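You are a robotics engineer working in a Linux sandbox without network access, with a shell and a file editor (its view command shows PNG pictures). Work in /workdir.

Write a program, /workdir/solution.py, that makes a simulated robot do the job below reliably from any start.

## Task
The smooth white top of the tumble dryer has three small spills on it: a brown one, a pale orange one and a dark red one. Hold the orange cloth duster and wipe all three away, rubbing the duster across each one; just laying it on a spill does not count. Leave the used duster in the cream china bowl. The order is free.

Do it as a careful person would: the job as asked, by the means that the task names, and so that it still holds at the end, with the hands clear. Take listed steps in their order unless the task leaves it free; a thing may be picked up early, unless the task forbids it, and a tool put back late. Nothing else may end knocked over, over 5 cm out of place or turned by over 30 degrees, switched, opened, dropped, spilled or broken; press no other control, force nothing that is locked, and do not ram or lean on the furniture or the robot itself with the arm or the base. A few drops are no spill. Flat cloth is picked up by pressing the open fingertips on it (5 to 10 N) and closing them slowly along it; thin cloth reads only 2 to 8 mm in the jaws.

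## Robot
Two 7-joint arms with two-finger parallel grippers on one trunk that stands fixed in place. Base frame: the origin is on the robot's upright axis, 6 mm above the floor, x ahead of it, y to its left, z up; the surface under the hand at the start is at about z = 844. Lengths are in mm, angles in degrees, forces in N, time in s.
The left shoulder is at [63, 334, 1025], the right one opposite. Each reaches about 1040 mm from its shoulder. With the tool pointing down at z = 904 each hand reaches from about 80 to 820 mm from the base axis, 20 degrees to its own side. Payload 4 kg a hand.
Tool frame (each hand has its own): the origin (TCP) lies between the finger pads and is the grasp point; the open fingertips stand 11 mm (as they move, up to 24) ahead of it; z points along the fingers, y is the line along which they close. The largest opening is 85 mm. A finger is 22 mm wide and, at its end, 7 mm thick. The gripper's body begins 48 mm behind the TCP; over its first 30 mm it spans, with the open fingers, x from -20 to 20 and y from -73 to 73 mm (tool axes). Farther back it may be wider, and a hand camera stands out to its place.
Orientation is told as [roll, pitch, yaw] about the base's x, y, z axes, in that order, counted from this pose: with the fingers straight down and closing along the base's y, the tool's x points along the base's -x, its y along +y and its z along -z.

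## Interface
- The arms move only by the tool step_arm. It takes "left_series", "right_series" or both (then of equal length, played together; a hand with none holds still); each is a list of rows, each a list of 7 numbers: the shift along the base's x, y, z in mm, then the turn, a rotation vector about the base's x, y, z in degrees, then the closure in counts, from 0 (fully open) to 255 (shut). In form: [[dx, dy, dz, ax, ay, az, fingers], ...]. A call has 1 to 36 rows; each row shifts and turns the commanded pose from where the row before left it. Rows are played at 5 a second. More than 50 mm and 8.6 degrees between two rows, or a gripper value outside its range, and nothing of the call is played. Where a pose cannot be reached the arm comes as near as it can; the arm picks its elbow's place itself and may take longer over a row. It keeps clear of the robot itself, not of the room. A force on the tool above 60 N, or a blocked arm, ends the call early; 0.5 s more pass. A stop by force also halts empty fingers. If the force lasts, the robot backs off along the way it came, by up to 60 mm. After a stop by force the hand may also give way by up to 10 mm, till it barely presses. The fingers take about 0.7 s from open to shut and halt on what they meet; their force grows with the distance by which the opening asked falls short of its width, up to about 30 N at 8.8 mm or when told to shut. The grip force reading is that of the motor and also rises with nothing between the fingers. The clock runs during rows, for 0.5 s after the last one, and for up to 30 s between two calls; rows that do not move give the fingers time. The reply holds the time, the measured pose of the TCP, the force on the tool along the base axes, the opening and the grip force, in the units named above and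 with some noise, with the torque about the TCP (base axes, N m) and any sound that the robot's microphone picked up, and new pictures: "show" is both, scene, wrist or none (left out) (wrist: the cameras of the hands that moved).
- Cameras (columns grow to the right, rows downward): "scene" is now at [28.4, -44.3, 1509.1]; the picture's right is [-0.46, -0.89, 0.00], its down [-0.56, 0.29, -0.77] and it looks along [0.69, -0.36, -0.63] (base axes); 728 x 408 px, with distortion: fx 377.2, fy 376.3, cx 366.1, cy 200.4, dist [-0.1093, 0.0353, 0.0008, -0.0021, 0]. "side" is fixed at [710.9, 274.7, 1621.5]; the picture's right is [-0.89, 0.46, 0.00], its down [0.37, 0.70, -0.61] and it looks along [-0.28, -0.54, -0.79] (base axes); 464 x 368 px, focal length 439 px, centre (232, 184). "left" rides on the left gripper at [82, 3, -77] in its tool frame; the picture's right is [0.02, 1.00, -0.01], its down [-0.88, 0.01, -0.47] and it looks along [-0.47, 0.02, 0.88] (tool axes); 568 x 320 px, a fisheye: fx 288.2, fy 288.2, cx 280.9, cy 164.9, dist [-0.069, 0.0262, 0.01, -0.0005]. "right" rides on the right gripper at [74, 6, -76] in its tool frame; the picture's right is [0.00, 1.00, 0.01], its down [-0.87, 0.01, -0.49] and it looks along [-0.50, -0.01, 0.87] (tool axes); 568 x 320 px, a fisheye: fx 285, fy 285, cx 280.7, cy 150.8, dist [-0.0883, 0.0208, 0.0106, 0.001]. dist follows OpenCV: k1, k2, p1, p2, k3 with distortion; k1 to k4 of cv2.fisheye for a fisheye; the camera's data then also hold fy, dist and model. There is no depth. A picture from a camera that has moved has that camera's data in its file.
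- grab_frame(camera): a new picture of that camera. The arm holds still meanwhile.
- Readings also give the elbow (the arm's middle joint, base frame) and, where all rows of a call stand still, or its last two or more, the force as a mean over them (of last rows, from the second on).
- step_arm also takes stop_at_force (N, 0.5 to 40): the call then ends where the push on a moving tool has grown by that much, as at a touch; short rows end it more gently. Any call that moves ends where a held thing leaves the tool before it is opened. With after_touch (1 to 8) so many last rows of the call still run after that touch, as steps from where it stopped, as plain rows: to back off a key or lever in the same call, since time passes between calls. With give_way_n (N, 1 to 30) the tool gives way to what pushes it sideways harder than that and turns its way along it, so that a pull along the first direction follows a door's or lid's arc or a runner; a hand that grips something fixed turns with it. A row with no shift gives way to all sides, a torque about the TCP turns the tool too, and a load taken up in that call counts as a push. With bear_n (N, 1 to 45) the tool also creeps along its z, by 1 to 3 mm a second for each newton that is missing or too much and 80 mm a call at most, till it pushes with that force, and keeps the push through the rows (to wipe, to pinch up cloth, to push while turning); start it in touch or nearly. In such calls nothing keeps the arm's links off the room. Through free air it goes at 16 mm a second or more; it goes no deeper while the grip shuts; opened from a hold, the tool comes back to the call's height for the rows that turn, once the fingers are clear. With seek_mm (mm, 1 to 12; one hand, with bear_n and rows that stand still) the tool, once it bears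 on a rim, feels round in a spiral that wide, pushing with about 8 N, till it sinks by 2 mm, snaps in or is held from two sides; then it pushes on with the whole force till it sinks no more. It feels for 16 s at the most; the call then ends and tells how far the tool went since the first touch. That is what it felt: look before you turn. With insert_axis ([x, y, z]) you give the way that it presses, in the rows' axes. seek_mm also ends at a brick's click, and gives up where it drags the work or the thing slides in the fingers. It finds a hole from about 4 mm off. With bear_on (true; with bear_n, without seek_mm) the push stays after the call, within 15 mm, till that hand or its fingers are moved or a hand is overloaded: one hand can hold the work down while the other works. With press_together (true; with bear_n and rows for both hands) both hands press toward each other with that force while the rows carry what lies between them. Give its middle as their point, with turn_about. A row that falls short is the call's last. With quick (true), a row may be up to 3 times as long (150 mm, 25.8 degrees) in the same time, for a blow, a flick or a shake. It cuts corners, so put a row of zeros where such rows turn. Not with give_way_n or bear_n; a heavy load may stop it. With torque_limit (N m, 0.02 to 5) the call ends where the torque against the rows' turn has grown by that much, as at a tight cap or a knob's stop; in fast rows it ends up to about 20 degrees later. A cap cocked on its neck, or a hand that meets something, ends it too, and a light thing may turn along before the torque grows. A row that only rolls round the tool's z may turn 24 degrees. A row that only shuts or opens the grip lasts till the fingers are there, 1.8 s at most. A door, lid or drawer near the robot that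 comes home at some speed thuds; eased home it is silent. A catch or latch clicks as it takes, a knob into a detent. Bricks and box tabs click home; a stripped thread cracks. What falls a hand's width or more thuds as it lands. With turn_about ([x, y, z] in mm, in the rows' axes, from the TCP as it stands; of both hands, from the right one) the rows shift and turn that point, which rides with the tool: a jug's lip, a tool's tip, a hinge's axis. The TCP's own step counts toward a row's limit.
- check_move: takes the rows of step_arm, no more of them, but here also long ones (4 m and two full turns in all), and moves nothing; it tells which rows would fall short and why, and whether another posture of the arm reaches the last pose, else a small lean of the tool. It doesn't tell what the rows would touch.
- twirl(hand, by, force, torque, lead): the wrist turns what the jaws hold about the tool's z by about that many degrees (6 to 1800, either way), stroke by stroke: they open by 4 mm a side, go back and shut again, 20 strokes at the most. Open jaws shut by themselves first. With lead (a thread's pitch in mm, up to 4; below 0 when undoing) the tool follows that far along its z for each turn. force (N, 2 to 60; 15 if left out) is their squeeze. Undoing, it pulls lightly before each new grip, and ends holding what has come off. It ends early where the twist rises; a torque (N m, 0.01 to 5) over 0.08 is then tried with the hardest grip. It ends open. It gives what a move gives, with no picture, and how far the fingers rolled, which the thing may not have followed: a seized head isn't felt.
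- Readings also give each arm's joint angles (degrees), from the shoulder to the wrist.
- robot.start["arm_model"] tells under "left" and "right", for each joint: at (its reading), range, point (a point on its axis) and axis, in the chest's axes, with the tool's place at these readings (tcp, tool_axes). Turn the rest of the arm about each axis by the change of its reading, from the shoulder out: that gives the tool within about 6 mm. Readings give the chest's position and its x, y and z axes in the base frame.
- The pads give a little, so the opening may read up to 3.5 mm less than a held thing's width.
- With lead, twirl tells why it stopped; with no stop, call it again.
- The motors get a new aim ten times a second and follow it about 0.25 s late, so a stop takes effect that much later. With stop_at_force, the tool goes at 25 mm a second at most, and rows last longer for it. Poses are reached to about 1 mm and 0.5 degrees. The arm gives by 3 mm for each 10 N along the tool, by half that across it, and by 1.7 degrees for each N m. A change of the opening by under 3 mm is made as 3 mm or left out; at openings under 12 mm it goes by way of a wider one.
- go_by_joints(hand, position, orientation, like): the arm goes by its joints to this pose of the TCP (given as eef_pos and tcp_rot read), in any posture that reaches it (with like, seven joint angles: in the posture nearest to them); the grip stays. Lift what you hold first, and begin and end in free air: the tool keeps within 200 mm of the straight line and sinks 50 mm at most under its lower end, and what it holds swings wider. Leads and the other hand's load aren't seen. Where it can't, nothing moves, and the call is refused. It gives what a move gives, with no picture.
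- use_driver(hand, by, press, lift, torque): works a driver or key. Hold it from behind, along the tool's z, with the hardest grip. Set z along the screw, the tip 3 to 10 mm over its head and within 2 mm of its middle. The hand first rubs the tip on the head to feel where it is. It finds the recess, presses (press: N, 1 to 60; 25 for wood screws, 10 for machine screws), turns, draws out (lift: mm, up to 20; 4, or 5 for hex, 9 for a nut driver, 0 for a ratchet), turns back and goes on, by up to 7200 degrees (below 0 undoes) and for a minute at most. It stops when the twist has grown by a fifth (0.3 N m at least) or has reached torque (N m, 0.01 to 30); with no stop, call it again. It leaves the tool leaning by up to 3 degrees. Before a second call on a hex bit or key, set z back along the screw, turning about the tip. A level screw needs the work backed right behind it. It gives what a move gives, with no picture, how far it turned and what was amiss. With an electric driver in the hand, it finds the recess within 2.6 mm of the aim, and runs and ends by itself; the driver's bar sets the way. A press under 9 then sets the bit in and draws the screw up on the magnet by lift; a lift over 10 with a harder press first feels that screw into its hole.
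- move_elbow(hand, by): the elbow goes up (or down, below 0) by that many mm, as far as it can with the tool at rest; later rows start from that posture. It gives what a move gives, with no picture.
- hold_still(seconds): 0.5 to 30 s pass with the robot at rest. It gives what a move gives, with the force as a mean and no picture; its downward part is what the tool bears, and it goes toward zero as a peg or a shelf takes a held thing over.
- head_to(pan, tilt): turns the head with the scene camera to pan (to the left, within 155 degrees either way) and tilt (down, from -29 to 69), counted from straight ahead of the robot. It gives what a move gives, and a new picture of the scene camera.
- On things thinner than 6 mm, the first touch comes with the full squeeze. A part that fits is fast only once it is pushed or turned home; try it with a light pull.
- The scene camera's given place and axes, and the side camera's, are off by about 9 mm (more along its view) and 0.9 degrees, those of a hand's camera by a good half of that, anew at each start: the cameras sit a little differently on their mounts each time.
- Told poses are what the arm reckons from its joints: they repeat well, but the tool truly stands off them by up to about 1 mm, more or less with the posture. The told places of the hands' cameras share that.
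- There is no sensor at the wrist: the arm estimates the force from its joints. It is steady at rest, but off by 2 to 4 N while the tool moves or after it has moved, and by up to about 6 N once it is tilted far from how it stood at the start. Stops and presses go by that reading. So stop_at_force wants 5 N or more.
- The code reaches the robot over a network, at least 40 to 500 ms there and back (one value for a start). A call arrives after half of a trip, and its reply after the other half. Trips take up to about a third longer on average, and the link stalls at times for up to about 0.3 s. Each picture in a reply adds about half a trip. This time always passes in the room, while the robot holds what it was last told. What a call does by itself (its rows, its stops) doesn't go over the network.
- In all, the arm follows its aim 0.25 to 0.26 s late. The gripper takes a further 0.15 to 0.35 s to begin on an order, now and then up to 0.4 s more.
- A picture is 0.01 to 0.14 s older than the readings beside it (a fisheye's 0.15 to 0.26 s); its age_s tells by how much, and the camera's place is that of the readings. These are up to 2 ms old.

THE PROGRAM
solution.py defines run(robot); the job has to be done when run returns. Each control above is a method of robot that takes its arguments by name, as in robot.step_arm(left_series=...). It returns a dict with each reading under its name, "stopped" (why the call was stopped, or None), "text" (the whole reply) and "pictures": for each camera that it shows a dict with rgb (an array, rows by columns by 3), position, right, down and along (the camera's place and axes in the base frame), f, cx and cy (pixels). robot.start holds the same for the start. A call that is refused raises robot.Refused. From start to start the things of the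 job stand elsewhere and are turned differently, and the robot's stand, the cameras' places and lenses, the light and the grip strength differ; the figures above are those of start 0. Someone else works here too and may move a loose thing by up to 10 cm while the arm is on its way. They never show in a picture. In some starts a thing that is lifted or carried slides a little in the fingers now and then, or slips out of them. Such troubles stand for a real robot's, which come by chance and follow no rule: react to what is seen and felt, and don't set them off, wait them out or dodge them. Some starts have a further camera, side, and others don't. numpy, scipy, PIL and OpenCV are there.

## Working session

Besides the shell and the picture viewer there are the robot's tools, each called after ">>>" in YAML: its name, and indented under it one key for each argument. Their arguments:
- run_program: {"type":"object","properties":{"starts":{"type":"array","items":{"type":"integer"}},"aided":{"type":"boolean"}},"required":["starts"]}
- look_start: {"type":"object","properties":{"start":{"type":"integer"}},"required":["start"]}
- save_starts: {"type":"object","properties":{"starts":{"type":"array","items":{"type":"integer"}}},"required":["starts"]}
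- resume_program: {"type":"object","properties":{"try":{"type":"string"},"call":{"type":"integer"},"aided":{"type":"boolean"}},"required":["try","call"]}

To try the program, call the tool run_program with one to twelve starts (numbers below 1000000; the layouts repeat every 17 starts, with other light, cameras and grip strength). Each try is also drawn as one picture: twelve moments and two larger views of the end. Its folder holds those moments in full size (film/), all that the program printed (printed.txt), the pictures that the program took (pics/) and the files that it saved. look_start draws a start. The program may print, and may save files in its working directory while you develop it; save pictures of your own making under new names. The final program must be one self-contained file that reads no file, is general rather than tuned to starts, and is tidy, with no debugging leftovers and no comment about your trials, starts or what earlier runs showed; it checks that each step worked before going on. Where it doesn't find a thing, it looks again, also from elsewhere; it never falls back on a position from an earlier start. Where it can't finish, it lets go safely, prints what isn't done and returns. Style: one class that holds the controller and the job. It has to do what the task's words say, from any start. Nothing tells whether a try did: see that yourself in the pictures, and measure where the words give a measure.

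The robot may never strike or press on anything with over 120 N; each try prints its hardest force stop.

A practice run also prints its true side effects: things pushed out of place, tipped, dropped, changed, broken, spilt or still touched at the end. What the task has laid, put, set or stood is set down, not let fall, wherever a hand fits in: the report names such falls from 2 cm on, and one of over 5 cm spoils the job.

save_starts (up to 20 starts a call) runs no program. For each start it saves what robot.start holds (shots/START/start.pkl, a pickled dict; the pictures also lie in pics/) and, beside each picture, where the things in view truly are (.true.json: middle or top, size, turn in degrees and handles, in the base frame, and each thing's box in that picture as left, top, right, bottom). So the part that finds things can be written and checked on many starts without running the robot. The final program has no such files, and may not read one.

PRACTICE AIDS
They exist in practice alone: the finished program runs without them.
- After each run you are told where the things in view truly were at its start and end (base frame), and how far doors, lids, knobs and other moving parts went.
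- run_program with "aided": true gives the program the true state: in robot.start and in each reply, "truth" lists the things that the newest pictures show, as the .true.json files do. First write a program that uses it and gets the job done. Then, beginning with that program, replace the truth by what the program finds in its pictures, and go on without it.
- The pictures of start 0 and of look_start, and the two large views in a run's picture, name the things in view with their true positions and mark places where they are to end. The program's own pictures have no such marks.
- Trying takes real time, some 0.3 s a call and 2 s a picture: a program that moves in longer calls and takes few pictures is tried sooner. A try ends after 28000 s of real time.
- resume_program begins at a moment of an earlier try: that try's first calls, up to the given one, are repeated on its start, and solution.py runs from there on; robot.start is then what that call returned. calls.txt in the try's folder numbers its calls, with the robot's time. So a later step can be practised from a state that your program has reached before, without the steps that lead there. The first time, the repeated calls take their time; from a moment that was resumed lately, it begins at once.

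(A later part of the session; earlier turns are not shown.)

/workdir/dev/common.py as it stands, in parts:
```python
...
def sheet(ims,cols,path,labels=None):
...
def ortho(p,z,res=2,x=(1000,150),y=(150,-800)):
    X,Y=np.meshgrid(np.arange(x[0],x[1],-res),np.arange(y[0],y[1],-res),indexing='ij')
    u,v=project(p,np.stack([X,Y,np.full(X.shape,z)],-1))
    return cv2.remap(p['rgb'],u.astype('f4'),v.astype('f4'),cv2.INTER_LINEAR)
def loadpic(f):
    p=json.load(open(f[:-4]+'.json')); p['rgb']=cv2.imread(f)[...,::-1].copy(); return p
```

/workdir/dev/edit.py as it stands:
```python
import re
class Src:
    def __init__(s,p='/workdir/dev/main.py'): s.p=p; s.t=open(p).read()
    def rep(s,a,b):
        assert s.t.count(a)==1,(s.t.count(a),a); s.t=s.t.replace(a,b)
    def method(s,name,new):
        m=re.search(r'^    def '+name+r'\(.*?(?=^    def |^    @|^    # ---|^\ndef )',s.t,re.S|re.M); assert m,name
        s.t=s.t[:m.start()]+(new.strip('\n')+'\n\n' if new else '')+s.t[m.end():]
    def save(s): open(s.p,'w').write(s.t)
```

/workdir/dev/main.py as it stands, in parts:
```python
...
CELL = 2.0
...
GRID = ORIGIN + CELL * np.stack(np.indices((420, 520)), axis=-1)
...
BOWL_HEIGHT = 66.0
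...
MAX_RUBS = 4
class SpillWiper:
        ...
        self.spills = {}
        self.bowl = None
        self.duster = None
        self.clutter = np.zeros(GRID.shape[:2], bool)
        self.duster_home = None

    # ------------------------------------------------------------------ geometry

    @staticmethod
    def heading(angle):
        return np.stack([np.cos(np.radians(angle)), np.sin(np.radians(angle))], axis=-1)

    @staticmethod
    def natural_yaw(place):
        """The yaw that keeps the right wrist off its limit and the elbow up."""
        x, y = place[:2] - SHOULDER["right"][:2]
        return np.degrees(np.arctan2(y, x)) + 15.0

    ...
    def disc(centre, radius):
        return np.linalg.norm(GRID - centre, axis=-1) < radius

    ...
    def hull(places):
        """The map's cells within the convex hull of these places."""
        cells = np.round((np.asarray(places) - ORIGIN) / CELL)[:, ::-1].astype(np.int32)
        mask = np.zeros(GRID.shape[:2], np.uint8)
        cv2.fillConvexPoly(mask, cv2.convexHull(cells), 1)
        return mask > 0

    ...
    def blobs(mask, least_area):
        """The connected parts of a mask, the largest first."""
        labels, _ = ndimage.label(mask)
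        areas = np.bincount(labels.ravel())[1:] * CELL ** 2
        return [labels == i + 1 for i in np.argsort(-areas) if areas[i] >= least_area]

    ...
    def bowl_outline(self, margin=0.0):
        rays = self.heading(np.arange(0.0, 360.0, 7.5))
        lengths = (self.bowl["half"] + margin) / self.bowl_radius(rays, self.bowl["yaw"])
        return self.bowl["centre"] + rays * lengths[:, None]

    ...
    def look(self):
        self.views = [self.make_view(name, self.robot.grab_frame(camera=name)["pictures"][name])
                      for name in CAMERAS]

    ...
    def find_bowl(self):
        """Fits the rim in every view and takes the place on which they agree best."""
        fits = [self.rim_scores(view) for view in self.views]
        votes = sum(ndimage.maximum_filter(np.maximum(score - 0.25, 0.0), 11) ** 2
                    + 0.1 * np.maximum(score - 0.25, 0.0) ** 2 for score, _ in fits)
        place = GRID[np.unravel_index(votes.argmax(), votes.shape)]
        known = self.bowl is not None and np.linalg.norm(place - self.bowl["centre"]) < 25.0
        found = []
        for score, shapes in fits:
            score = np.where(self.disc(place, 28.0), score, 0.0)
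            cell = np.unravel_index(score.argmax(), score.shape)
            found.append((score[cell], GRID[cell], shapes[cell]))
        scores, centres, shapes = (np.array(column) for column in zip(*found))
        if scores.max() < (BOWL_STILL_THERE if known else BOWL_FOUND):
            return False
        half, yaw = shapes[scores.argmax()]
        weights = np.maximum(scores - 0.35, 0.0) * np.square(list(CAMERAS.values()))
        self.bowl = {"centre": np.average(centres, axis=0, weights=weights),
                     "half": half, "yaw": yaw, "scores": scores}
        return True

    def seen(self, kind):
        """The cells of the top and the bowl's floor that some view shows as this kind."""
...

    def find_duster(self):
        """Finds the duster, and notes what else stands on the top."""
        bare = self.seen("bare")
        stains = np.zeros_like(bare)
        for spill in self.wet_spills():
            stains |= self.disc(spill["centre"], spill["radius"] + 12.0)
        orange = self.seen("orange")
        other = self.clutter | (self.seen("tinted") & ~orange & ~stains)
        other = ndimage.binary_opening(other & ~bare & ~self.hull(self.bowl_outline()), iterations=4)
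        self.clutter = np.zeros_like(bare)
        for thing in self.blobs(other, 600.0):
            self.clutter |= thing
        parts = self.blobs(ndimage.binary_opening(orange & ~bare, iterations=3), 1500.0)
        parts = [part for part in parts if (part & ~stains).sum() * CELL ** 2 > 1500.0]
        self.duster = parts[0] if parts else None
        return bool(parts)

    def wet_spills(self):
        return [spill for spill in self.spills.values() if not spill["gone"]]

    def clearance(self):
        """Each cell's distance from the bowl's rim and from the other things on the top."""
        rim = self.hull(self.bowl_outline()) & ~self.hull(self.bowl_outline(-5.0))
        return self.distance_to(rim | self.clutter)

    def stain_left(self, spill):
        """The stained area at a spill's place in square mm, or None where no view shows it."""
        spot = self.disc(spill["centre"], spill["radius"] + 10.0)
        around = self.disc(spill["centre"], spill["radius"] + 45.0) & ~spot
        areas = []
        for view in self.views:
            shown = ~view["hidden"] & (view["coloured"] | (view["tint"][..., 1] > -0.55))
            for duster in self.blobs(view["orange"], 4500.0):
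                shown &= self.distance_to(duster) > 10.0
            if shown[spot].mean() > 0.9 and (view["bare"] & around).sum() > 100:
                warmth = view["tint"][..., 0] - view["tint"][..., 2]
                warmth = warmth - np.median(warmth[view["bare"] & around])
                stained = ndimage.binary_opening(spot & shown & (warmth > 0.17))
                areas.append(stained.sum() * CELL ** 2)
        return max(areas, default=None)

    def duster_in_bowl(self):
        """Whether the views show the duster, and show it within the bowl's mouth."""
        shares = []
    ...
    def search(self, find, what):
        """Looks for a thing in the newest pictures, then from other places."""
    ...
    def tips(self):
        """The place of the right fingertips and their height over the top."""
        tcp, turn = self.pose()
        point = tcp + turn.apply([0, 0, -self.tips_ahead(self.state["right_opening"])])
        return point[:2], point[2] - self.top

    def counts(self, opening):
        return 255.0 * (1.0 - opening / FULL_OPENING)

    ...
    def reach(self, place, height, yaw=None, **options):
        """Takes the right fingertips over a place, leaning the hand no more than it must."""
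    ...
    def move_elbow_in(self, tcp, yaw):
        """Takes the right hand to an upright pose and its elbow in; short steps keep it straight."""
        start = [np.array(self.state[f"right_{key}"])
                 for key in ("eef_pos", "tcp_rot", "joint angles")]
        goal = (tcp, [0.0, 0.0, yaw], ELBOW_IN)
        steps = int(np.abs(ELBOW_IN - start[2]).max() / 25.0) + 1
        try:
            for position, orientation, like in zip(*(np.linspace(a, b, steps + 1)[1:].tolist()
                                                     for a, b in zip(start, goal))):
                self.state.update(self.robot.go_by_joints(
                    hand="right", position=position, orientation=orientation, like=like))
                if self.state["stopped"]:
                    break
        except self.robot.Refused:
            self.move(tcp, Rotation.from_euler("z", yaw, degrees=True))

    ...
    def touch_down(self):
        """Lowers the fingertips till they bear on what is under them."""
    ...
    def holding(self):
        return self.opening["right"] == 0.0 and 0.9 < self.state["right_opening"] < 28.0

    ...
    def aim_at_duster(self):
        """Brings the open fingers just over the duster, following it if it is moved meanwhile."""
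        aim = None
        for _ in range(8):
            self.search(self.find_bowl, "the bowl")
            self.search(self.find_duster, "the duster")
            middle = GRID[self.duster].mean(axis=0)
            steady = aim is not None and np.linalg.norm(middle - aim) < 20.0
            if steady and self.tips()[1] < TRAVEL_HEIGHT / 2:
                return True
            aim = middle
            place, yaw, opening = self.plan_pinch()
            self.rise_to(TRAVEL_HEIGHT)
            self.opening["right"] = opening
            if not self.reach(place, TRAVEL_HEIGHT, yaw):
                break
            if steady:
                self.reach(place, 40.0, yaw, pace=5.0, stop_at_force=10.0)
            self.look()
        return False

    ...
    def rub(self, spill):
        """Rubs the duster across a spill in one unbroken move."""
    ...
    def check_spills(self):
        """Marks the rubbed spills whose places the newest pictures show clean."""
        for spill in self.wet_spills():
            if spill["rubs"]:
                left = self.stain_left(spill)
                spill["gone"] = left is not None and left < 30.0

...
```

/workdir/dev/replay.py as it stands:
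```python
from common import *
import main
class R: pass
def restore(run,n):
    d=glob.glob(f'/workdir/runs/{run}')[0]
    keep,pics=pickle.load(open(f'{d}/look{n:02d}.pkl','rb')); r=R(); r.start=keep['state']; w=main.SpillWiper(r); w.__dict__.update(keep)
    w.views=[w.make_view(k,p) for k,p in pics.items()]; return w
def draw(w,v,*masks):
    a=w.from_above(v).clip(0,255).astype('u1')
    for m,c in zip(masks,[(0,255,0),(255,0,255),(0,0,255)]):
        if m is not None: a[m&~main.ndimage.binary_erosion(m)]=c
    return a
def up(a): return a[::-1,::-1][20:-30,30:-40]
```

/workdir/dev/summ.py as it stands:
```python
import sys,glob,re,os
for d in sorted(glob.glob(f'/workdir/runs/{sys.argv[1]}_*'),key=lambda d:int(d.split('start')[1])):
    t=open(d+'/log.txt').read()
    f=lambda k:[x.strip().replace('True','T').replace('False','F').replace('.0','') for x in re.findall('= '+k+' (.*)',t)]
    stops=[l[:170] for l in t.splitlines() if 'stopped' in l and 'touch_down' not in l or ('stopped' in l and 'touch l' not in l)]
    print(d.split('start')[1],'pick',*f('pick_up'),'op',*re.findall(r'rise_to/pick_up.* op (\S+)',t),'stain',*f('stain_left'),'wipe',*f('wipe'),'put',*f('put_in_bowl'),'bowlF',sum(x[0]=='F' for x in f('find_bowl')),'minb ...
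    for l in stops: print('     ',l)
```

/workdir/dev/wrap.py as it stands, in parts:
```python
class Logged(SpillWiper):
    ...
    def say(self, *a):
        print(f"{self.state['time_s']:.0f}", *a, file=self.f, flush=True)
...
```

>>> run_program:
  starts: [113,24,112,31]

```text
start 113: the program ran to its end; ended at 136 s after 71 calls; force stops 0; side effects: none; picture: runs/011_start113/film.png
truly, at the start (base frame, mm): dusting cloth middle [596.0, -440.0, 841.0], its own corners [[505.0, -348.0, 841.0], [504.0, -525.0, 841.0], [681.0, -528.0, 841.0], [683.0, -351.0, 841.0]], 100% lying open; china bowl middle [766.0, -51.0, 878.0], turned -162.0 degrees; bottom left hardware drawers hardware drawer middle [226.0, -537.0, 1169.0], slid to 0.0 (shut 0.0, open 125.0); third left hardware drawers hardware drawer middle [226.0, -537.0, 1242.0], slid to 0.0 (shut 0.0, open 125.0); bottom second hardware drawers hardware drawer middle [129.0, -545.0, 1169.0], slid to 0.0 (shut 0.0, open 125.0); tumble dryer water tank middle [337.0, -71.0, 759.0], slid to 0.0 (shut 0.0, open 200.0); third second hardware drawers hardware drawer middle [129.0, -545.0, 1242.0], slid to 0.0 (shut 0.0, open 125.0); tumble dryer program dial middle [271.0, -261.0, 767.0], turned to 0.0 degrees (shut 0.0, open 315.0); second left hardware drawers hardware drawer middle [226.0, -537.0, 1315.0], slid to 0.0 (shut 0.0, open 125.0); tumble dryer power button middle [293.0, -415.0, 751.0], slid to -0.0 (shut 0.0, open 2.0); bottom third hardware drawers hardware drawer middle [33.0, -554.0, 1169.0], slid to 0.0 (shut 0.0, open 125.0); tumble dryer start button middle [303.0, -520.0, 751.0], slid to -0.0 (shut 0.0, open 2.0)
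truly, at the end (base frame, mm): dusting cloth middle [771.0, -54.0, 863.0], its own corners [[712.0, -30.0, 861.0], [746.0, -96.0, 848.0], [803.0, -79.0, 845.0], [797.0, -39.0, 845.0]], 28% lying open; china bowl middle [765.0, -52.0, 878.0], turned -161.0 degrees; bottom left hardware drawers hardware drawer middle [226.0, -537.0, 1169.0], slid to 0.0 (shut 0.0, open 125.0); third left hardware drawers hardware drawer middle [226.0, -537.0, 1242.0], slid to 0.0 (shut 0.0, open 125.0); tumble dryer program dial middle [271.0, -261.0, 767.0], turned to 0.0 degrees (shut 0.0, open 315.0); tumble dryer water tank middle [337.0, -71.0, 759.0], slid to 0.0 (shut 0.0, open 200.0); nail brush middle [780.0, -294.0, 857.0], turned -45.0 degrees; second left hardware drawers hardware drawer middle [226.0, -537.0, 1315.0], slid to 0.0 (shut 0.0, open 125.0); tumble dryer power button middle [293.0, -415.0, 751.0], slid to -0.0 (shut 0.0, open 2.0)
truly, parts that move: bottom left hardware drawers hardware drawer slides from 0 (shut) to 125 (open) mm: 0 at the start, 0 to 0 on the way, 0 at the end; third left hardware drawers hardware drawer slides from 0 (shut) to 125 (open) mm: 0 at the start, 0 to 0 on the way, 0 at the end; bottom second hardware drawers hardware drawer slides from 0 (shut) to 125 (open) mm: 0 at the start, 0 to 0 on the way, 0 at the end; tumble dryer water tank slides from 0 (shut) to 200 (open) mm: 0 at the start, 0 to 0 on the way, 0 at the end; third second hardware drawers hardware drawer slides from 0 (shut) to 125 (open) mm: 0 at the start, 0 to 0 on the way, 0 at the end; tumble dryer program dial turns from 0 (shut) to 315 (open) degrees: 0 at the start, 0 to 0 on the way, 0 at the end; second left hardware drawers hardware drawer slides from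 0 (shut) to 125 (open) mm: 0 at the start, 0 to 0 on the way, 0 at the end; tumble dryer power button slides from 0 (shut) to 2 (open) mm: -0 at the start, -0 to -0 on the way, -0 at the end

start 24: the program ran to its end; ended at 114 s after 60 calls; force stops 0; side effects: none; picture: runs/011_start24/film.png
truly, at the start (base frame, mm): dusting cloth middle [599.0, -499.0, 849.0], its own corners [[515.0, -403.0, 849.0], [502.0, -579.0, 849.0], [679.0, -593.0, 849.0], [692.0, -416.0, 849.0]], 100% lying open; china bowl middle [788.0, -160.0, 881.0], turned 73.0 degrees; bottom left hardware drawers hardware drawer middle [225.0, -573.0, 1177.0], slid to 0.0 (shut 0.0, open 125.0); third left hardware drawers hardware drawer middle [225.0, -573.0, 1250.0], slid to 0.0 (shut 0.0, open 125.0); third second hardware drawers hardware drawer middle [128.0, -576.0, 1250.0], slid to 0.0 (shut 0.0, open 125.0); second left hardware drawers hardware drawer middle [225.0, -573.0, 1323.0], slid to 0.0 (shut 0.0, open 125.0); bottom third hardware drawers hardware drawer middle [31.0, -579.0, 1177.0], slid to 0.0 (shut 0.0, open 125.0); second second hardware drawers hardware drawer middle [128.0, -576.0, 1323.0], slid to 0.0 (shut 0.0, open 125.0); top left hardware drawers hardware drawer middle [225.0, -573.0, 1396.0], slid to 0.0 (shut 0.0, open 125.0); tumble dryer program dial middle [286.0, -302.0, 774.0], turned to 0.0 degrees (shut 0.0, open 315.0); top second hardware drawers hardware drawer middle [128.0, -576.0, 1396.0], slid to 0.0 (shut 0.0, open 125.0); second third hardware drawers hardware drawer middle [31.0, -579.0, 1323.0], slid to 0.0 (shut 0.0, open 125.0); tumble dryer water tank middle [363.0, -116.0, 766.0], slid to 0.0 (shut 0.0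, open 200.0)
truly, at the end (base frame, mm): dusting cloth middle [796.0, -157.0, 865.0], its own corners [[749.0, -167.0, 852.0], [830.0, -183.0, 852.0], [849.0, -176.0, 870.0], [794.0, -113.0, 854.0]], 36% lying open; china bowl middle [788.0, -160.0, 881.0], turned 73.0 degrees; nail brush middle [732.0, -365.0, 865.0], turned -106.0 degrees; bottom left hardware drawers hardware drawer middle [225.0, -573.0, 1177.0], slid to 0.0 (shut 0.0, open 125.0); third left hardware drawers hardware drawer middle [225.0, -573.0, 1250.0], slid to 0.0 (shut 0.0, open 125.0); tumble dryer program dial middle [286.0, -302.0, 774.0], turned to 0.0 degrees (shut 0.0, open 315.0); tumble dryer water tank middle [363.0, -116.0, 766.0], slid to 0.0 (shut 0.0, open 200.0); second left hardware drawers hardware drawer middle [225.0, -573.0, 1323.0], slid to 0.0 (shut 0.0, open 125.0)
truly, parts that move: bottom left hardware drawers hardware drawer slides from 0 (shut) to 125 (open) mm: 0 at the start, 0 to 0 on the way, 0 at the end; third left hardware drawers hardware drawer slides from 0 (shut) to 125 (open) mm: 0 at the start, 0 to 0 on the way, 0 at the end; third second hardware drawers hardware drawer slides from 0 (shut) to 125 (open) mm: 0 at the start, 0 to 0 on the way, 0 at the end; second left hardware drawers hardware drawer slides from 0 (shut) to 125 (open) mm: 0 at the start, 0 to 0 on the way, 0 at the end; bottom third hardware drawers hardware drawer slides from 0 (shut) to 125 (open) mm: 0 at the start, 0 to 0 on the way, 0 at the end; second second hardware drawers hardware drawer slides from 0 (shut) to 125 (open) mm: 0 at the start, 0 to 0 on the way, 0 at the end; top left hardware drawers hardware drawer slides from 0 (shut) to 125 (open) mm: 0 at the start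, 0 to 0 on the way, 0 at the end; tumble dryer program dial turns from 0 (shut) to 315 (open) degrees: 0 at the start, 0 to 0 on the way, 0 at the end

start 112: the program ran to its end; ended at 120 s after 57 calls; force stops 0; side effects: none; picture: runs/011_start112/film.png
truly, at the start (base frame, mm): dusting cloth middle [592.0, -498.0, 845.0], its own corners [[508.0, -401.0, 845.0], [494.0, -577.0, 845.0], [671.0, -593.0, 845.0], [685.0, -416.0, 845.0]], 100% lying open; china bowl middle [621.0, -77.0, 879.0], turned -118.0 degrees; bottom left hardware drawers hardware drawer middle [216.0, -569.0, 1173.0], slid to 0.0 (shut 0.0, open 125.0); third left hardware drawers hardware drawer middle [216.0, -569.0, 1246.0], slid to 0.0 (shut 0.0, open 125.0); second left hardware drawers hardware drawer middle [216.0, -569.0, 1319.0], slid to 0.0 (shut 0.0, open 125.0); bottom second hardware drawers hardware drawer middle [119.0, -571.0, 1173.0], slid to 0.0 (shut 0.0, open 125.0); third second hardware drawers hardware drawer middle [119.0, -571.0, 1246.0], slid to 0.0 (shut 0.0, open 125.0); second second hardware drawers hardware drawer middle [119.0, -571.0, 1319.0], slid to 0.0 (shut 0.0, open 125.0); bottom third hardware drawers hardware drawer middle [22.0, -573.0, 1173.0], slid to 0.0 (shut 0.0, open 125.0); third third hardware drawers hardware drawer middle [22.0, -573.0, 1246.0], slid to 0.0 (shut 0.0, open 125.0); tumble dryer water tank middle [359.0, -113.0, 763.0], slid to 0.0 (shut 0.0, open 200.0); tumble dryer program dial middle [280.0, -298.0, 771.0], turned to 0.0 degrees (shut 0.0, open 315.0)
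truly, at the end (base frame, mm): dusting cloth middle [625.0, -81.0, 868.0], its own corners [[559.0, -105.0, 903.0], [650.0, -138.0, 891.0], [659.0, -34.0, 869.0], [629.0, -16.0, 882.0]], 36% lying open; china bowl middle [621.0, -77.0, 879.0], turned -118.0 degrees; bottom left hardware drawers hardware drawer middle [216.0, -569.0, 1173.0], slid to 0.0 (shut 0.0, open 125.0); third left hardware drawers hardware drawer middle [216.0, -569.0, 1246.0], slid to 0.0 (shut 0.0, open 125.0); tumble dryer program dial middle [280.0, -298.0, 771.0], turned to 0.0 degrees (shut 0.0, open 315.0); nail brush middle [790.0, -333.0, 861.0], turned -134.0 degrees; second left hardware drawers hardware drawer middle [216.0, -569.0, 1319.0], slid to 0.0 (shut 0.0, open 125.0); tumble dryer water tank middle [359.0, -113.0, 763.0], slid to 0.0 (shut 0.0, open 200.0); bottom second hardware drawers hardware drawer middle [119.0, -571.0, 1173.0], slid to 0.0 (shut 0.0, open 125.0)
truly, parts that move: bottom left hardware drawers hardware drawer slides from 0 (shut) to 125 (open) mm: 0 at the start, 0 to 0 on the way, 0 at the end; third left hardware drawers hardware drawer slides from 0 (shut) to 125 (open) mm: 0 at the start, 0 to 0 on the way, 0 at the end; second left hardware drawers hardware drawer slides from 0 (shut) to 125 (open) mm: 0 at the start, 0 to 0 on the way, 0 at the end; bottom second hardware drawers hardware drawer slides from 0 (shut) to 125 (open) mm: 0 at the start, 0 to 0 on the way, 0 at the end; third second hardware drawers hardware drawer slides from 0 (shut) to 125 (open) mm: 0 at the start, 0 to 0 on the way, 0 at the end; second second hardware drawers hardware drawer slides from 0 (shut) to 125 (open) mm: 0 at the start, 0 to 0 on the way, 0 at the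 end; bottom third hardware drawers hardware drawer slides from 0 (shut) to 125 (open) mm: 0 at the start, 0 to 0 on the way, 0 at the end; third third hardware drawers hardware drawer slides from 0 (shut) to 125 (open) mm: 0 at the start, 0 to 0 on the way, 0 at the end

start 31: the program ran to its end; ended at 134 s after 58 calls; force stops 0; side effects: none; picture: runs/011_start31/film.png
truly, at the start (base frame, mm): dusting cloth middle [574.0, -568.0, 854.0], its own corners [[496.0, -465.0, 854.0], [472.0, -641.0, 854.0], [647.0, -667.0, 854.0], [672.0, -491.0, 854.0]], 100% lying open; china bowl middle [755.0, -181.0, 891.0], turned -89.0 degrees; bottom left hardware drawers hardware drawer middle [195.0, -616.0, 1182.0], slid to 0.0 (shut 0.0, open 125.0); third left hardware drawers hardware drawer middle [195.0, -616.0, 1255.0], slid to 0.0 (shut 0.0, open 125.0); bottom second hardware drawers hardware drawer middle [98.0, -612.0, 1182.0], slid to 0.0 (shut 0.0, open 125.0); second left hardware drawers hardware drawer middle [195.0, -616.0, 1328.0], slid to 0.0 (shut 0.0, open 125.0); third second hardware drawers hardware drawer middle [98.0, -612.0, 1255.0], slid to 0.0 (shut 0.0, open 125.0); bottom third hardware drawers hardware drawer middle [1.0, -609.0, 1182.0], slid to 0.0 (shut 0.0, open 125.0); tumble dryer program dial middle [275.0, -349.0, 779.0], turned to 0.0 degrees (shut 0.0, open 315.0); nail brush middle [713.0, -388.0, 870.0], turned -108.0 degrees; tumble dryer water tank middle [365.0, -169.0, 771.0], slid to 0.0 (shut 0.0, open 200.0)
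truly, at the end (base frame, mm): dusting cloth middle [755.0, -166.0, 873.0], its own corners [[731.0, -133.0, 865.0], [735.0, -171.0, 859.0], [822.0, -166.0, 907.0], [782.0, -138.0, 858.0]], 38% lying open; china bowl middle [755.0, -181.0, 891.0], turned -89.0 degrees; nail brush middle [713.0, -388.0, 870.0], turned -108.0 degrees; bottom left hardware drawers hardware drawer middle [195.0, -616.0, 1182.0], slid to 0.0 (shut 0.0, open 125.0); third left hardware drawers hardware drawer middle [195.0, -616.0, 1255.0], slid to 0.0 (shut 0.0, open 125.0); tumble dryer program dial middle [275.0, -349.0, 779.0], turned to 0.0 degrees (shut 0.0, open 315.0); tumble dryer water tank middle [365.0, -169.0, 771.0], slid to 0.0 (shut 0.0, open 200.0); second left hardware drawers hardware drawer middle [195.0, -616.0, 1328.0], slid to 0.0 (shut 0.0, open 125.0)
truly, parts that move: bottom left hardware drawers hardware drawer slides from 0 (shut) to 125 (open) mm: 0 at the start, 0 to 0 on the way, 0 at the end; third left hardware drawers hardware drawer slides from 0 (shut) to 125 (open) mm: 0 at the start, 0 to 0 on the way, 0 at the end; bottom second hardware drawers hardware drawer slides from 0 (shut) to 125 (open) mm: 0 at the start, 0 to 0 on the way, 0 at the end; second left hardware drawers hardware drawer slides from 0 (shut) to 125 (open) mm: 0 at the start, 0 to 0 on the way, 0 at the end; third second hardware drawers hardware drawer slides from 0 (shut) to 125 (open) mm: 0 at the start, 0 to 0 on the way, 0 at the end; bottom third hardware drawers hardware drawer slides from 0 (shut) to 125 (open) mm: 0 at the start, 0 to 0 on the way, 0 at the end; tumble dryer program dial turns from 0 (shut) to 315 (open) degrees: 0 at the start, 0 to 0 on the way, 0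 at the end; tumble dryer water tank slides from 0 (shut) to 200 (open) mm: 0 at the start, 0 to 0 on the way, 0 at the end
```

```bash
cd /workdir; python3 dev/summ.py 011; grep -h "= overlook" runs/011*/log.txt | cut -c1-70; grep -h "pinch/pick" runs/011*/log.txt | cut -c1-100; for s in 24 113 112 31; do grep -A12 "= wipe" runs/011_start$s/log.txt | grep find_bowl| cut -c1-140; done; cd dev; cat > ends.py <<'E'
from replay import *
import sys
ims=[];lab=[]
for d in sorted(glob.glob(f'/workdir/runs/{sys.argv[1]}_*')):
    f=sorted(glob.glob(d+'/pics/*_left.png')); p=loadpic(f[-1])
    ims.append(ortho(p,848,res=2.5,x=(950,250),y=(50,-700))); lab.append(d.split('start')[1])
sheet(ims,5,'/workdir/view/ends.png',lab)
E
python3 ends.py '0[01][81]'; ls ../runs | head -3
```

```text
24 pick T op 2.4 stain 0 0 0 wipe T put T bowlF 0 minbowl 57.0 
31 pick T op 2.4 stain 0 0 0 wipe T put T bowlF 0 minbowl 60.0 
112 pick T op 2.1 stain 0 0 0 wipe T put T bowlF 0 minbowl 56.0 
113 pick T op 2.4 stain 0 0 1668 0 wipe T put T bowlF 0 minbowl 59.0 
      120 reach/put_in_bowl tips [763, -49, 22] [0, -15, 38] F [0, 0, 0] op 2.4 el [382, -138, 1216] stopped in row 20 (right hand): touch li
10   = overlook [473.0, -302.1, 1124.1] el [172.9, -207.2, 1411.1] [50
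119   = overlook [473.3, -299.2, 1125.5] el [170.8, -209.9, 1412.9] [5
19   = overlook [430.3, -225.4, 1124.2] el [117.0, -234.1, 1431.0] [64
23   = overlook [454.5, -236.5, 1123.6] el [141.9, -218.0, 1422.0] [57
136   = overlook [456.0, -236.0, 1121.3] el [142.9, -218.0, 1421.8] [5
17   = overlook [483.1, -287.6, 1123.9] el [182.9, -201.0, 1406.0] [49
114   = overlook [483.3, -287.5, 1128.4] el [179.9, -205.1, 1408.0] [4
13   = overlook [480.3, -357.1, 1124.1] el [195.9, -225.8, 1408.9] [40
132   = overlook [477.5, -358.2, 1133.5] el [192.2, -228.9, 1410.9] [4
44 pinch/pick_up tips [588, -513, 1] [0, 0, -4] F [0, 2, 6] op 2.3 el [396, -280, 1274] 
58 pinch/pick_up tips [580, -425, 1] [0, 0, 4] F [0, -2, 7] op 4.4 el [365, -234, 1298] 
44 pinch/pick_up tips [609, -492, 6] [0, -1, -1] F [1, 2, 10] op 6.8 el [397, -273, 1270] 
50 pinch/pick_up tips [580, -580, 1] [0, 0, -11] F [0, -2, 8] op 2.4 el [404, -331, 1267] 
87   = find_bowl True [ 780. -155.] 81.0 70.0 [24. 46. 64.]
92   = find_bowl True [ 780. -154.] 77.0 70.0 [57. 45. 52.]
110   = find_bowl True [762. -57.] 73.0 20.0 [35. 51. 59.]
114   = find_bowl True [763. -48.] 73.0 20.0 [63. 55. 58.]
90   = find_bowl True [618. -82.] 73.0 60.0 [61. 51. 56.]
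95   = find_bowl True [619. -84.] 73.0 60.0 [56. 47. 48.]
99   = find_bowl True [ 764. -183.] 77.0 0.0 [ 6. 53. 60.]
105   = find_bowl True [ 764. -178.] 85.0 10.0 [61. 42. 59.]
002_start0
003_start0
005_start1
```

View /workdir/view/ends.png

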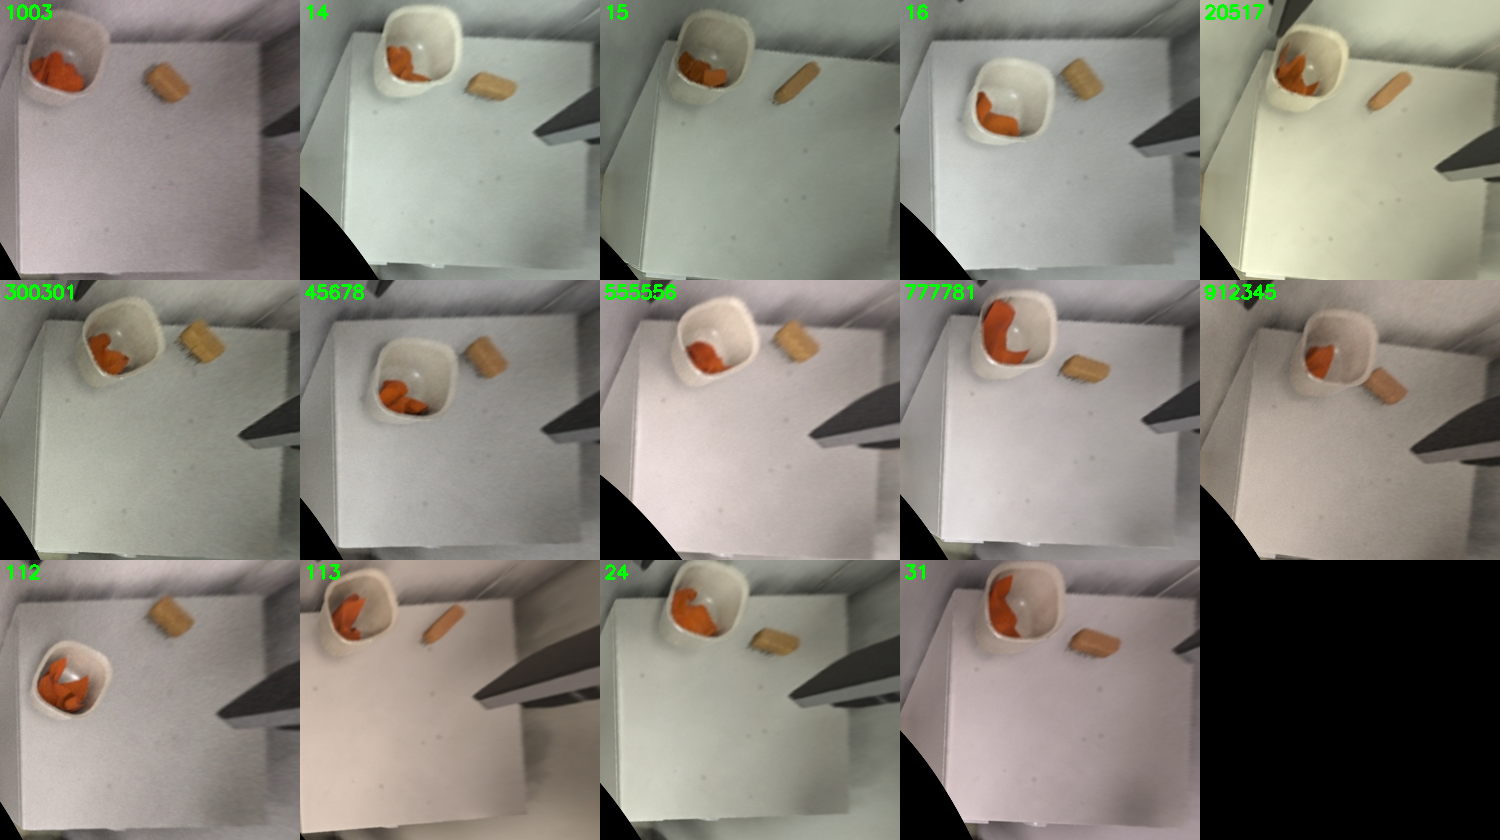

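```bash
cd /workdir/dev; cat > faults2.py <<'E'


class Faulty(Logged):
    def setup(self):
        T = {t["name"]: t for t in self.robot.start["truth"]}
        x = round(T["china bowl"]["centre"][0])
        self.mode = MODES[min(MODES, key=lambda k: abs(k - x))]
        self.say("MODE", self.mode); print("MODE", self.mode)
        self.fired = False
    def plan_pinch(self):
        place, yaw, op = super().plan_pinch()
        if self.mode == "edge" and self.duster_home is None:
            place = place - 72 * self.heading(yaw) + 30 * self.heading(yaw + 90)
        return place, yaw, op
    def find_bowl(self):
        return False if self.mode == "nobowl" and self.fired else super().find_bowl()
    def carry_to_bowl(self):
        first, self.fired = not self.fired, True
        if first and self.mode == "bowlshift":
            self.bowl["centre"] = self.bowl["centre"] + [-80, -55]
        ok = super().carry_to_bowl()
        if first and self.mode == "late":
            self.bowl["centre"] = self.bowl["centre"] + [-20, -25]
            self.reach(self.bowl["centre"], BOWL_HEIGHT + 45.0, pace=15.0)
        return ok

def run(robot):
    f = Faulty(robot); f.setup(); f.run()
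E
(cat main.py wrap.py faults2.py; echo 'MODES={744:"bowlshift",632:"nobowl",716:"edge",732:"late"}') > ../solution.py
```

```text
(no output)
```

>>> run_program:
  starts: [17,18,19,20]
  aided: true

```text
start 17: the program ran to its end; ended at 122 s after 60 calls; force stops 0; side effects: none; picture: runs/012_start17/film.png
truly, at the start (base frame, mm): dusting cloth middle [573.0, -497.0, 845.0], its own corners [[489.0, -400.0, 845.0], [476.0, -577.0, 845.0], [653.0, -592.0, 845.0], [666.0, -415.0, 845.0]], 100% lying open; china bowl middle [744.0, -60.0, 879.0], turned 163.0 degrees; bottom left hardware drawers hardware drawer middle [198.0, -569.0, 1173.0], slid to 0.0 (shut 0.0, open 125.0); third left hardware drawers hardware drawer middle [198.0, -569.0, 1246.0], slid to 0.0 (shut 0.0, open 125.0); nail brush middle [723.0, -326.0, 861.0], turned -134.0 degrees; second left hardware drawers hardware drawer middle [198.0, -569.0, 1319.0], slid to 0.0 (shut 0.0, open 125.0); tumble dryer program dial middle [262.0, -297.0, 770.0], turned to 0.0 degrees (shut 0.0, open 315.0); bottom second hardware drawers hardware drawer middle [101.0, -571.0, 1173.0], slid to 0.0 (shut 0.0, open 125.0); third second hardware drawers hardware drawer middle [101.0, -571.0, 1246.0], slid to 0.0 (shut 0.0, open 125.0); tumble dryer water tank middle [340.0, -112.0, 762.0], slid to 0.0 (shut 0.0, open 200.0)
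truly, at the end (base frame, mm): dusting cloth middle [731.0, -54.0, 860.0], its own corners [[715.0, -96.0, 857.0], [741.0, -89.0, 863.0], [755.0, -15.0, 849.0], [731.0, -45.0, 849.0]], 23% lying open; china bowl middle [744.0, -60.0, 879.0], turned 163.0 degrees; nail brush middle [723.0, -326.0, 861.0], turned -134.0 degrees; bottom left hardware drawers hardware drawer middle [198.0, -569.0, 1173.0], slid to 0.0 (shut 0.0, open 125.0); third left hardware drawers hardware drawer middle [198.0, -569.0, 1246.0], slid to 0.0 (shut 0.0, open 125.0); tumble dryer program dial middle [262.0, -297.0, 770.0], turned to 0.0 degrees (shut 0.0, open 315.0); tumble dryer water tank middle [340.0, -112.0, 762.0], slid to 0.0 (shut 0.0, open 200.0); second left hardware drawers hardware drawer middle [198.0, -569.0, 1319.0], slid to 0.0 (shut 0.0, open 125.0)
truly, parts that move: bottom left hardware drawers hardware drawer slides from 0 (shut) to 125 (open) mm: 0 at the start, 0 to 0 on the way, 0 at the end; third left hardware drawers hardware drawer slides from 0 (shut) to 125 (open) mm: 0 at the start, 0 to 0 on the way, 0 at the end; second left hardware drawers hardware drawer slides from 0 (shut) to 125 (open) mm: 0 at the start, 0 to 0 on the way, 0 at the end; tumble dryer program dial turns from 0 (shut) to 315 (open) degrees: 0 at the start, 0 to 0 on the way, 0 at the end; bottom second hardware drawers hardware drawer slides from 0 (shut) to 125 (open) mm: 0 at the start, 0 to 0 on the way, 0 at the end; third second hardware drawers hardware drawer slides from 0 (shut) to 125 (open) mm: 0 at the start, 0 to 0 on the way, 0 at the end; tumble dryer water tank slides from 0 (shut) to 200 (open) mm: 0 at the start, 0 to 0 on the way, 0 at the end; top left hardware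 drawers hardware drawer slides from 0 (shut) to 125 (open) mm: 0 at the start, 0 to 0 on the way, 0 at the end
MODE bowlshift

start 18: the program ran to its end; ended at 137 s after 69 calls; force stops 0; side effects: none; picture: runs/012_start18/film.png
truly, at the start (base frame, mm): dusting cloth middle [583.0, -528.0, 853.0], its own corners [[494.0, -435.0, 853.0], [490.0, -612.0, 853.0], [667.0, -618.0, 853.0], [671.0, -441.0, 853.0]], 100% lying open; china bowl middle [632.0, -97.0, 886.0], turned -22.0 degrees; bottom left hardware drawers hardware drawer middle [212.0, -620.0, 1181.0], slid to 0.0 (shut 0.0, open 125.0); third left hardware drawers hardware drawer middle [212.0, -620.0, 1254.0], slid to 0.0 (shut 0.0, open 125.0); second left hardware drawers hardware drawer middle [212.0, -620.0, 1327.0], slid to 0.0 (shut 0.0, open 125.0); bottom second hardware drawers hardware drawer middle [115.0, -627.0, 1181.0], slid to 0.0 (shut 0.0, open 125.0); third second hardware drawers hardware drawer middle [115.0, -627.0, 1254.0], slid to 0.0 (shut 0.0, open 125.0); second second hardware drawers hardware drawer middle [115.0, -627.0, 1327.0], slid to 0.0 (shut 0.0, open 125.0); bottom third hardware drawers hardware drawer middle [19.0, -635.0, 1181.0], slid to 0.0 (shut 0.0, open 125.0); tumble dryer program dial middle [261.0, -345.0, 778.0], turned to 0.0 degrees (shut 0.0, open 315.0); third third hardware drawers hardware drawer middle [19.0, -635.0, 1254.0], slid to 0.0 (shut 0.0, open 125.0); tumble dryer water tank middle [329.0, -156.0, 770.0], slid to 0.0 (shut 0.0, open 200.0); second third hardware drawers hardware drawer middle [19.0, -635.0, 1327.0], slid to 0.0 (shut 0.0, open 125.0)
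truly, at the end (base frame, mm): dusting cloth middle [583.0, -535.0, 861.0], its own corners [[535.0, -524.0, 853.0], [543.0, -582.0, 853.0], [635.0, -548.0, 853.0], [608.0, -523.0, 853.0]], 37% lying open; china bowl middle [632.0, -97.0, 886.0], turned -22.0 degrees; nail brush middle [721.0, -337.0, 869.0], turned -54.0 degrees; tumble dryer program dial middle [261.0, -345.0, 778.0], turned to 0.0 degrees (shut 0.0, open 315.0); bottom left hardware drawers hardware drawer middle [212.0, -620.0, 1181.0], slid to 0.0 (shut 0.0, open 125.0)
truly, parts that move: bottom left hardware drawers hardware drawer slides from 0 (shut) to 125 (open) mm: 0 at the start, 0 to 0 on the way, 0 at the end; third left hardware drawers hardware drawer slides from 0 (shut) to 125 (open) mm: 0 at the start, 0 to 0 on the way, 0 at the end; second left hardware drawers hardware drawer slides from 0 (shut) to 125 (open) mm: 0 at the start, 0 to 0 on the way, 0 at the end; bottom second hardware drawers hardware drawer slides from 0 (shut) to 125 (open) mm: 0 at the start, 0 to 0 on the way, 0 at the end; third second hardware drawers hardware drawer slides from 0 (shut) to 125 (open) mm: 0 at the start, 0 to 0 on the way, 0 at the end; second second hardware drawers hardware drawer slides from 0 (shut) to 125 (open) mm: 0 at the start, 0 to 0 on the way, 0 at the end; bottom third hardware drawers hardware drawer slides from 0 (shut) to 125 (open) mm: 0 at the start, 0 to 0 on the way, 0 at the end; tumble dryer program dial turns from 0 (shut) to 315 (open) degrees: 0 at the start, 0 to 0 on the way, 0 at the end
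MODE nobowl
Not done: the duster is not in the bowl (could not find the bowl).

start 19: the program ran to its end; ended at 106 s after 57 calls; force stops 0; side effects: none; picture: runs/012_start19/film.png
truly, at the start (base frame, mm): dusting cloth middle [524.0, -519.0, 845.0], its own corners [[448.0, -414.0, 845.0], [419.0, -589.0, 845.0], [594.0, -619.0, 845.0], [623.0, -445.0, 845.0]], 100% lying open; china bowl middle [716.0, -203.0, 878.0], turned 12.0 degrees; bottom left hardware drawers hardware drawer middle [143.0, -557.0, 1173.0], slid to 0.0 (shut 0.0, open 125.0); third left hardware drawers hardware drawer middle [143.0, -557.0, 1246.0], slid to 0.0 (shut 0.0, open 125.0); nail brush middle [680.0, -369.0, 861.0], turned -61.0 degrees; second left hardware drawers hardware drawer middle [143.0, -557.0, 1319.0], slid to 0.0 (shut 0.0, open 125.0); bottom second hardware drawers hardware drawer middle [47.0, -551.0, 1173.0], slid to 0.0 (shut 0.0, open 125.0); tumble dryer water tank middle [325.0, -114.0, 763.0], slid to 0.0 (shut 0.0, open 200.0); third second hardware drawers hardware drawer middle [47.0, -551.0, 1246.0], slid to 0.0 (shut 0.0, open 125.0); top left hardware drawers hardware drawer middle [143.0, -557.0, 1392.0], slid to 0.0 (shut 0.0, open 125.0); tumble dryer program dial middle [231.0, -292.0, 771.0], turned to 0.0 degrees (shut 0.0, open 315.0); second second hardware drawers hardware drawer middle [47.0, -551.0, 1319.0], slid to 0.0 (shut 0.0, open 125.0)
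truly, at the end (base frame, mm): dusting cloth middle [725.0, -180.0, 865.0], its own corners [[666.0, -174.0, 861.0], [714.0, -236.0, 849.0], [679.0, -178.0, 849.0], [701.0, -170.0, 851.0]], 28% lying open; china bowl middle [716.0, -203.0, 878.0], turned 12.0 degrees; nail brush middle [680.0, -369.0, 861.0], turned -61.0 degrees; bottom left hardware drawers hardware drawer middle [143.0, -557.0, 1173.0], slid to 0.0 (shut 0.0, open 125.0); third left hardware drawers hardware drawer middle [143.0, -557.0, 1246.0], slid to 0.0 (shut 0.0, open 125.0); tumble dryer program dial middle [231.0, -292.0, 771.0], turned to 0.0 degrees (shut 0.0, open 315.0); tumble dryer water tank middle [325.0, -114.0, 763.0], slid to 0.0 (shut 0.0, open 200.0)
truly, parts that move: bottom left hardware drawers hardware drawer slides from 0 (shut) to 125 (open) mm: 0 at the start, 0 to 0 on the way, 0 at the end; third left hardware drawers hardware drawer slides from 0 (shut) to 125 (open) mm: 0 at the start, 0 to 0 on the way, 0 at the end; second left hardware drawers hardware drawer slides from 0 (shut) to 125 (open) mm: 0 at the start, 0 to 0 on the way, 0 at the end; bottom second hardware drawers hardware drawer slides from 0 (shut) to 125 (open) mm: 0 at the start, 0 to 0 on the way, 0 at the end; tumble dryer water tank slides from 0 (shut) to 200 (open) mm: 0 at the start, 0 to 0 on the way, 0 at the end; third second hardware drawers hardware drawer slides from 0 (shut) to 125 (open) mm: 0 at the start, 0 to 0 on the way, 0 at the end; top left hardware drawers hardware drawer slides from 0 (shut) to 125 (open) mm: 0 at the start, 0 to 0 on the way, 0 at the end; tumble dryer program dial turns from 0 (shut) to 315 (open) degrees: 0 at the start, 0 to 0 on the way, 0 at the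 end
MODE edge

start 20: the program ran to its end; ended at 111 s after 58 calls; force stops 0; side effects: none; picture: runs/012_start20/film.png
truly, at the start (base frame, mm): dusting cloth middle [544.0, -496.0, 844.0], its own corners [[465.0, -394.0, 844.0], [443.0, -570.0, 844.0], [619.0, -594.0, 844.0], [641.0, -418.0, 844.0]], 100% lying open; china bowl middle [732.0, -134.0, 877.0], turned 8.0 degrees; nail brush middle [725.0, -388.0, 861.0], turned -44.0 degrees; bottom left hardware drawers hardware drawer middle [166.0, -548.0, 1172.0], slid to 0.0 (shut 0.0, open 125.0); third left hardware drawers hardware drawer middle [166.0, -548.0, 1245.0], slid to 0.0 (shut 0.0, open 125.0); tumble dryer water tank middle [330.0, -99.0, 762.0], slid to 0.0 (shut 0.0, open 200.0)
truly, at the end (base frame, mm): dusting cloth middle [716.0, -147.0, 864.0], its own corners [[676.0, -178.0, 902.0], [701.0, -161.0, 848.0], [764.0, -113.0, 848.0], [697.0, -124.0, 848.0]], 30% lying open; china bowl middle [727.0, -141.0, 877.0], turned 9.0 degrees; bottom left hardware drawers hardware drawer middle [166.0, -548.0, 1172.0], slid to 0.0 (shut 0.0, open 125.0); third left hardware drawers hardware drawer middle [166.0, -548.0, 1245.0], slid to 0.0 (shut 0.0, open 125.0); tumble dryer program dial middle [243.0, -281.0, 770.0], turned to 0.0 degrees (shut 0.0, open 315.0); nail brush middle [725.0, -388.0, 861.0], turned -44.0 degrees; tumble dryer water tank middle [330.0, -99.0, 762.0], slid to 0.0 (shut 0.0, open 200.0); tumble dryer power button middle [247.0, -436.0, 754.0], slid to -0.0 (shut 0.0, open 2.0)
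truly, parts that move: bottom left hardware drawers hardware drawer slides from 0 (shut) to 125 (open) mm: 0 at the start, 0 to 0 on the way, 0 at the end; third left hardware drawers hardware drawer slides from 0 (shut) to 125 (open) mm: 0 at the start, 0 to 0 on the way, 0 at the end; tumble dryer water tank slides from 0 (shut) to 200 (open) mm: 0 at the start, 0 to 0 on the way, 0 at the end; tumble dryer power button slides from 0 (shut) to 2 (open) mm: -0 at the start, -0 to -0 on the way, -0 at the end; second left hardware drawers hardware drawer slides from 0 (shut) to 125 (open) mm: 0 at the start, 0 to 0 on the way, 0 at the end; tumble dryer program dial turns from 0 (shut) to 315 (open) degrees: 0 at the start, 0 to 0 on the way, 0 at the end; bottom second hardware drawers hardware drawer slides from 0 (shut) to 125 (open) mm: 0 at the start, 0 to 0 on the way, 0 at the end; tumble dryer start button slides from 0 (shut) to 2 (open) mm: -0 at the start, -0 to -0 on the way, -0 at the end
MODE late
```

```bash
cd /workdir/dev; python3 - <<'E'
from edit import Src
s=Src()
s.method("wipe",'''
    def spills_to_rub(self):
        return [spill for spill in self.wet_spills() if spill["rubs"] < MAX_RUBS]

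    def wipe(self):
        """Rubs each spill till the pictures show it gone; False if the duster is lost."""
        if self.spills_to_rub() and not self.touch_down():
            return False
        while self.holding():
            self.look()
            self.check_spills()
            if not self.spills_to_rub():
                return True
            self.find_bowl()
            self.find_clutter()
            here = self.tips()[0]
            spill = min(self.spills_to_rub(),
                        key=lambda one: (one["rubs"], np.linalg.norm(one["centre"] - here)))
            if not self.rub(spill):
                return False
            spill["rubs"] += 1
        return False
''')
s.method("find_duster",'''
    def wet_spills(self):
        return [spill for spill in self.spills.values() if not spill["gone"]]

    def wet_cells(self):
        cells = np.zeros(GRID.shape[:2], bool)
        for spill in self.wet_spills():
            cells |= self.disc(spill["centre"], spill["radius"] + 12.0)
        return cells

    def find_clutter(self):
        """Notes what else stands on the top; a thing is forgotten once its place shows bare."""
        other = self.clutter | (self.seen("tinted") & ~self.seen("orange") & ~self.wet_cells())
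        other &= ~self.seen("bare") & ~self.hull(self.bowl_outline())
        self.clutter = np.zeros_like(other)
        for thing in self.blobs(ndimage.binary_opening(other, iterations=4), 600.0):
            self.clutter |= thing

    def find_duster(self):
        """Takes the largest orange patch that is not a spill for the duster."""
        orange = ndimage.binary_opening(self.seen("orange") & ~self.seen("bare"), iterations=3)
        parts = [part for part in self.blobs(orange, 1500.0)
                 if (part & ~self.wet_cells()).sum() * CELL ** 2 > 1500.0]
        self.duster = parts[0] if parts else None
        return bool(parts)
''')
s.rep('''        return bool(parts)

    def wet_spills(self):
        return [spill for spill in self.spills.values() if not spill["gone"]]
''','''        return bool(parts)
''')
s.rep('''            self.search(self.find_duster, "the duster")
''','''            self.search(self.find_duster, "the duster")
            self.find_clutter()
''')
s.rep('''"half": half, "yaw": yaw, "scores": scores}''','''"half": half, "yaw": yaw}''')
s.rep('''    def counts(self, opening):''','''    @staticmethod
    def counts(opening):''')
s.rep('"""Takes the right hand to an upright pose and its elbow in; short steps keep it straight."""','"""Takes the right hand to an upright pose, elbow in; short steps keep its way straight."""')
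s.save()
E
awk 'length>100{print FILENAME": "FNR": "length}' main.py; cp main.py ../solution.py; python3 - <<'E'
from replay import *
import ast,re
w=restore('011_start31',2); print(w.find_bowl(),w.find_duster(),w.find_clutter(),w.clutter.sum()*4,w.plan_pinch())
t=open('main.py').read()
names=[n.name for n in ast.walk(ast.parse(t)) if isinstance(n,ast.FunctionDef)]+re.findall(r'^([A-Z_]+) =',t,re.M)
print('unused',[n for n in names if len(re.findall(r'\b'+n+r'\b',t))<2])
E
grep -n "#" main.py | cut -c1-130; python3 -c "print([(n,n%17) for n in range(60010,60027)])"
```

```text
True True None 3340 (array([ 580., -580.]), np.float64(-10.445221511024187), 85.0)
unused ['__init__']
14:# The map's grid, in the base frame.
18:CAMERAS = {"right": 3.0, "left": 2.0, "scene": 1.0}  # with how far each one's mount is trusted
20:# The robot.
22:EASY_REACH = 440.0  # ahead of the trunk; nearer, the arms fold up
23:WRIST_BEHIND = 310.0  # from the TCP back to the wrist joint
24:WRIST_REACH = 695.0  # from the shoulder to the wrist joint, with the elbow still bent
25:WRIST_CEILING = 465.0  # over the back of the top, where a wall cupboard hangs
26:ELBOW_IN = [55, 19, 68, 80, -16, 92, -148]  # a posture that keeps off the wall on the right
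28:NARROW_OPENING = 48.0  # fits into the bowl
29:HAND_ROOM = 65.0  # that the shut hand needs round its fingertips
31:# The things. Colours are red, green and blue as shares of the top's white.
38:DUSTER_REACH = 135.0  # from the fingertips to the held duster's corners
42:BOWL_FOUND = 0.5  # least score of a rim at a new place
43:BOWL_STILL_THERE = 0.38  # and at the known one, where the hand may hide a part of it
45:# The job.
47:TRAVEL_HEIGHT = 120.0  # of the empty fingertips over the top
48:CARRY_HEIGHT = 175.0  # of the fingertips with the duster hanging from them
49:VIEWPOINTS = ((-10, -50), (40, 40), (30, -120), (-30, 60))  # from the middle of the spills
74:    # ------------------------------------------------------------------ geometry
138:    # ------------------------------------------------------------------ pictures
214:    # ------------------------------------------------------------------ finding things
398:    # ------------------------------------------------------------------ moving
496:    # ------------------------------------------------------------------ planning
567:    # ------------------------------------------------------------------ the job
[(60010, 0), (60011, 1), (60012, 2), (60013, 3), (60014, 4), (60015, 5), (60016, 6), (60017, 7), (60018, 8), (60019, 9), (60020, 10), (60021, 11), (60022, 12), (60023, 13), (60024, 14), (60025, 15), (60026, 16)]
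```

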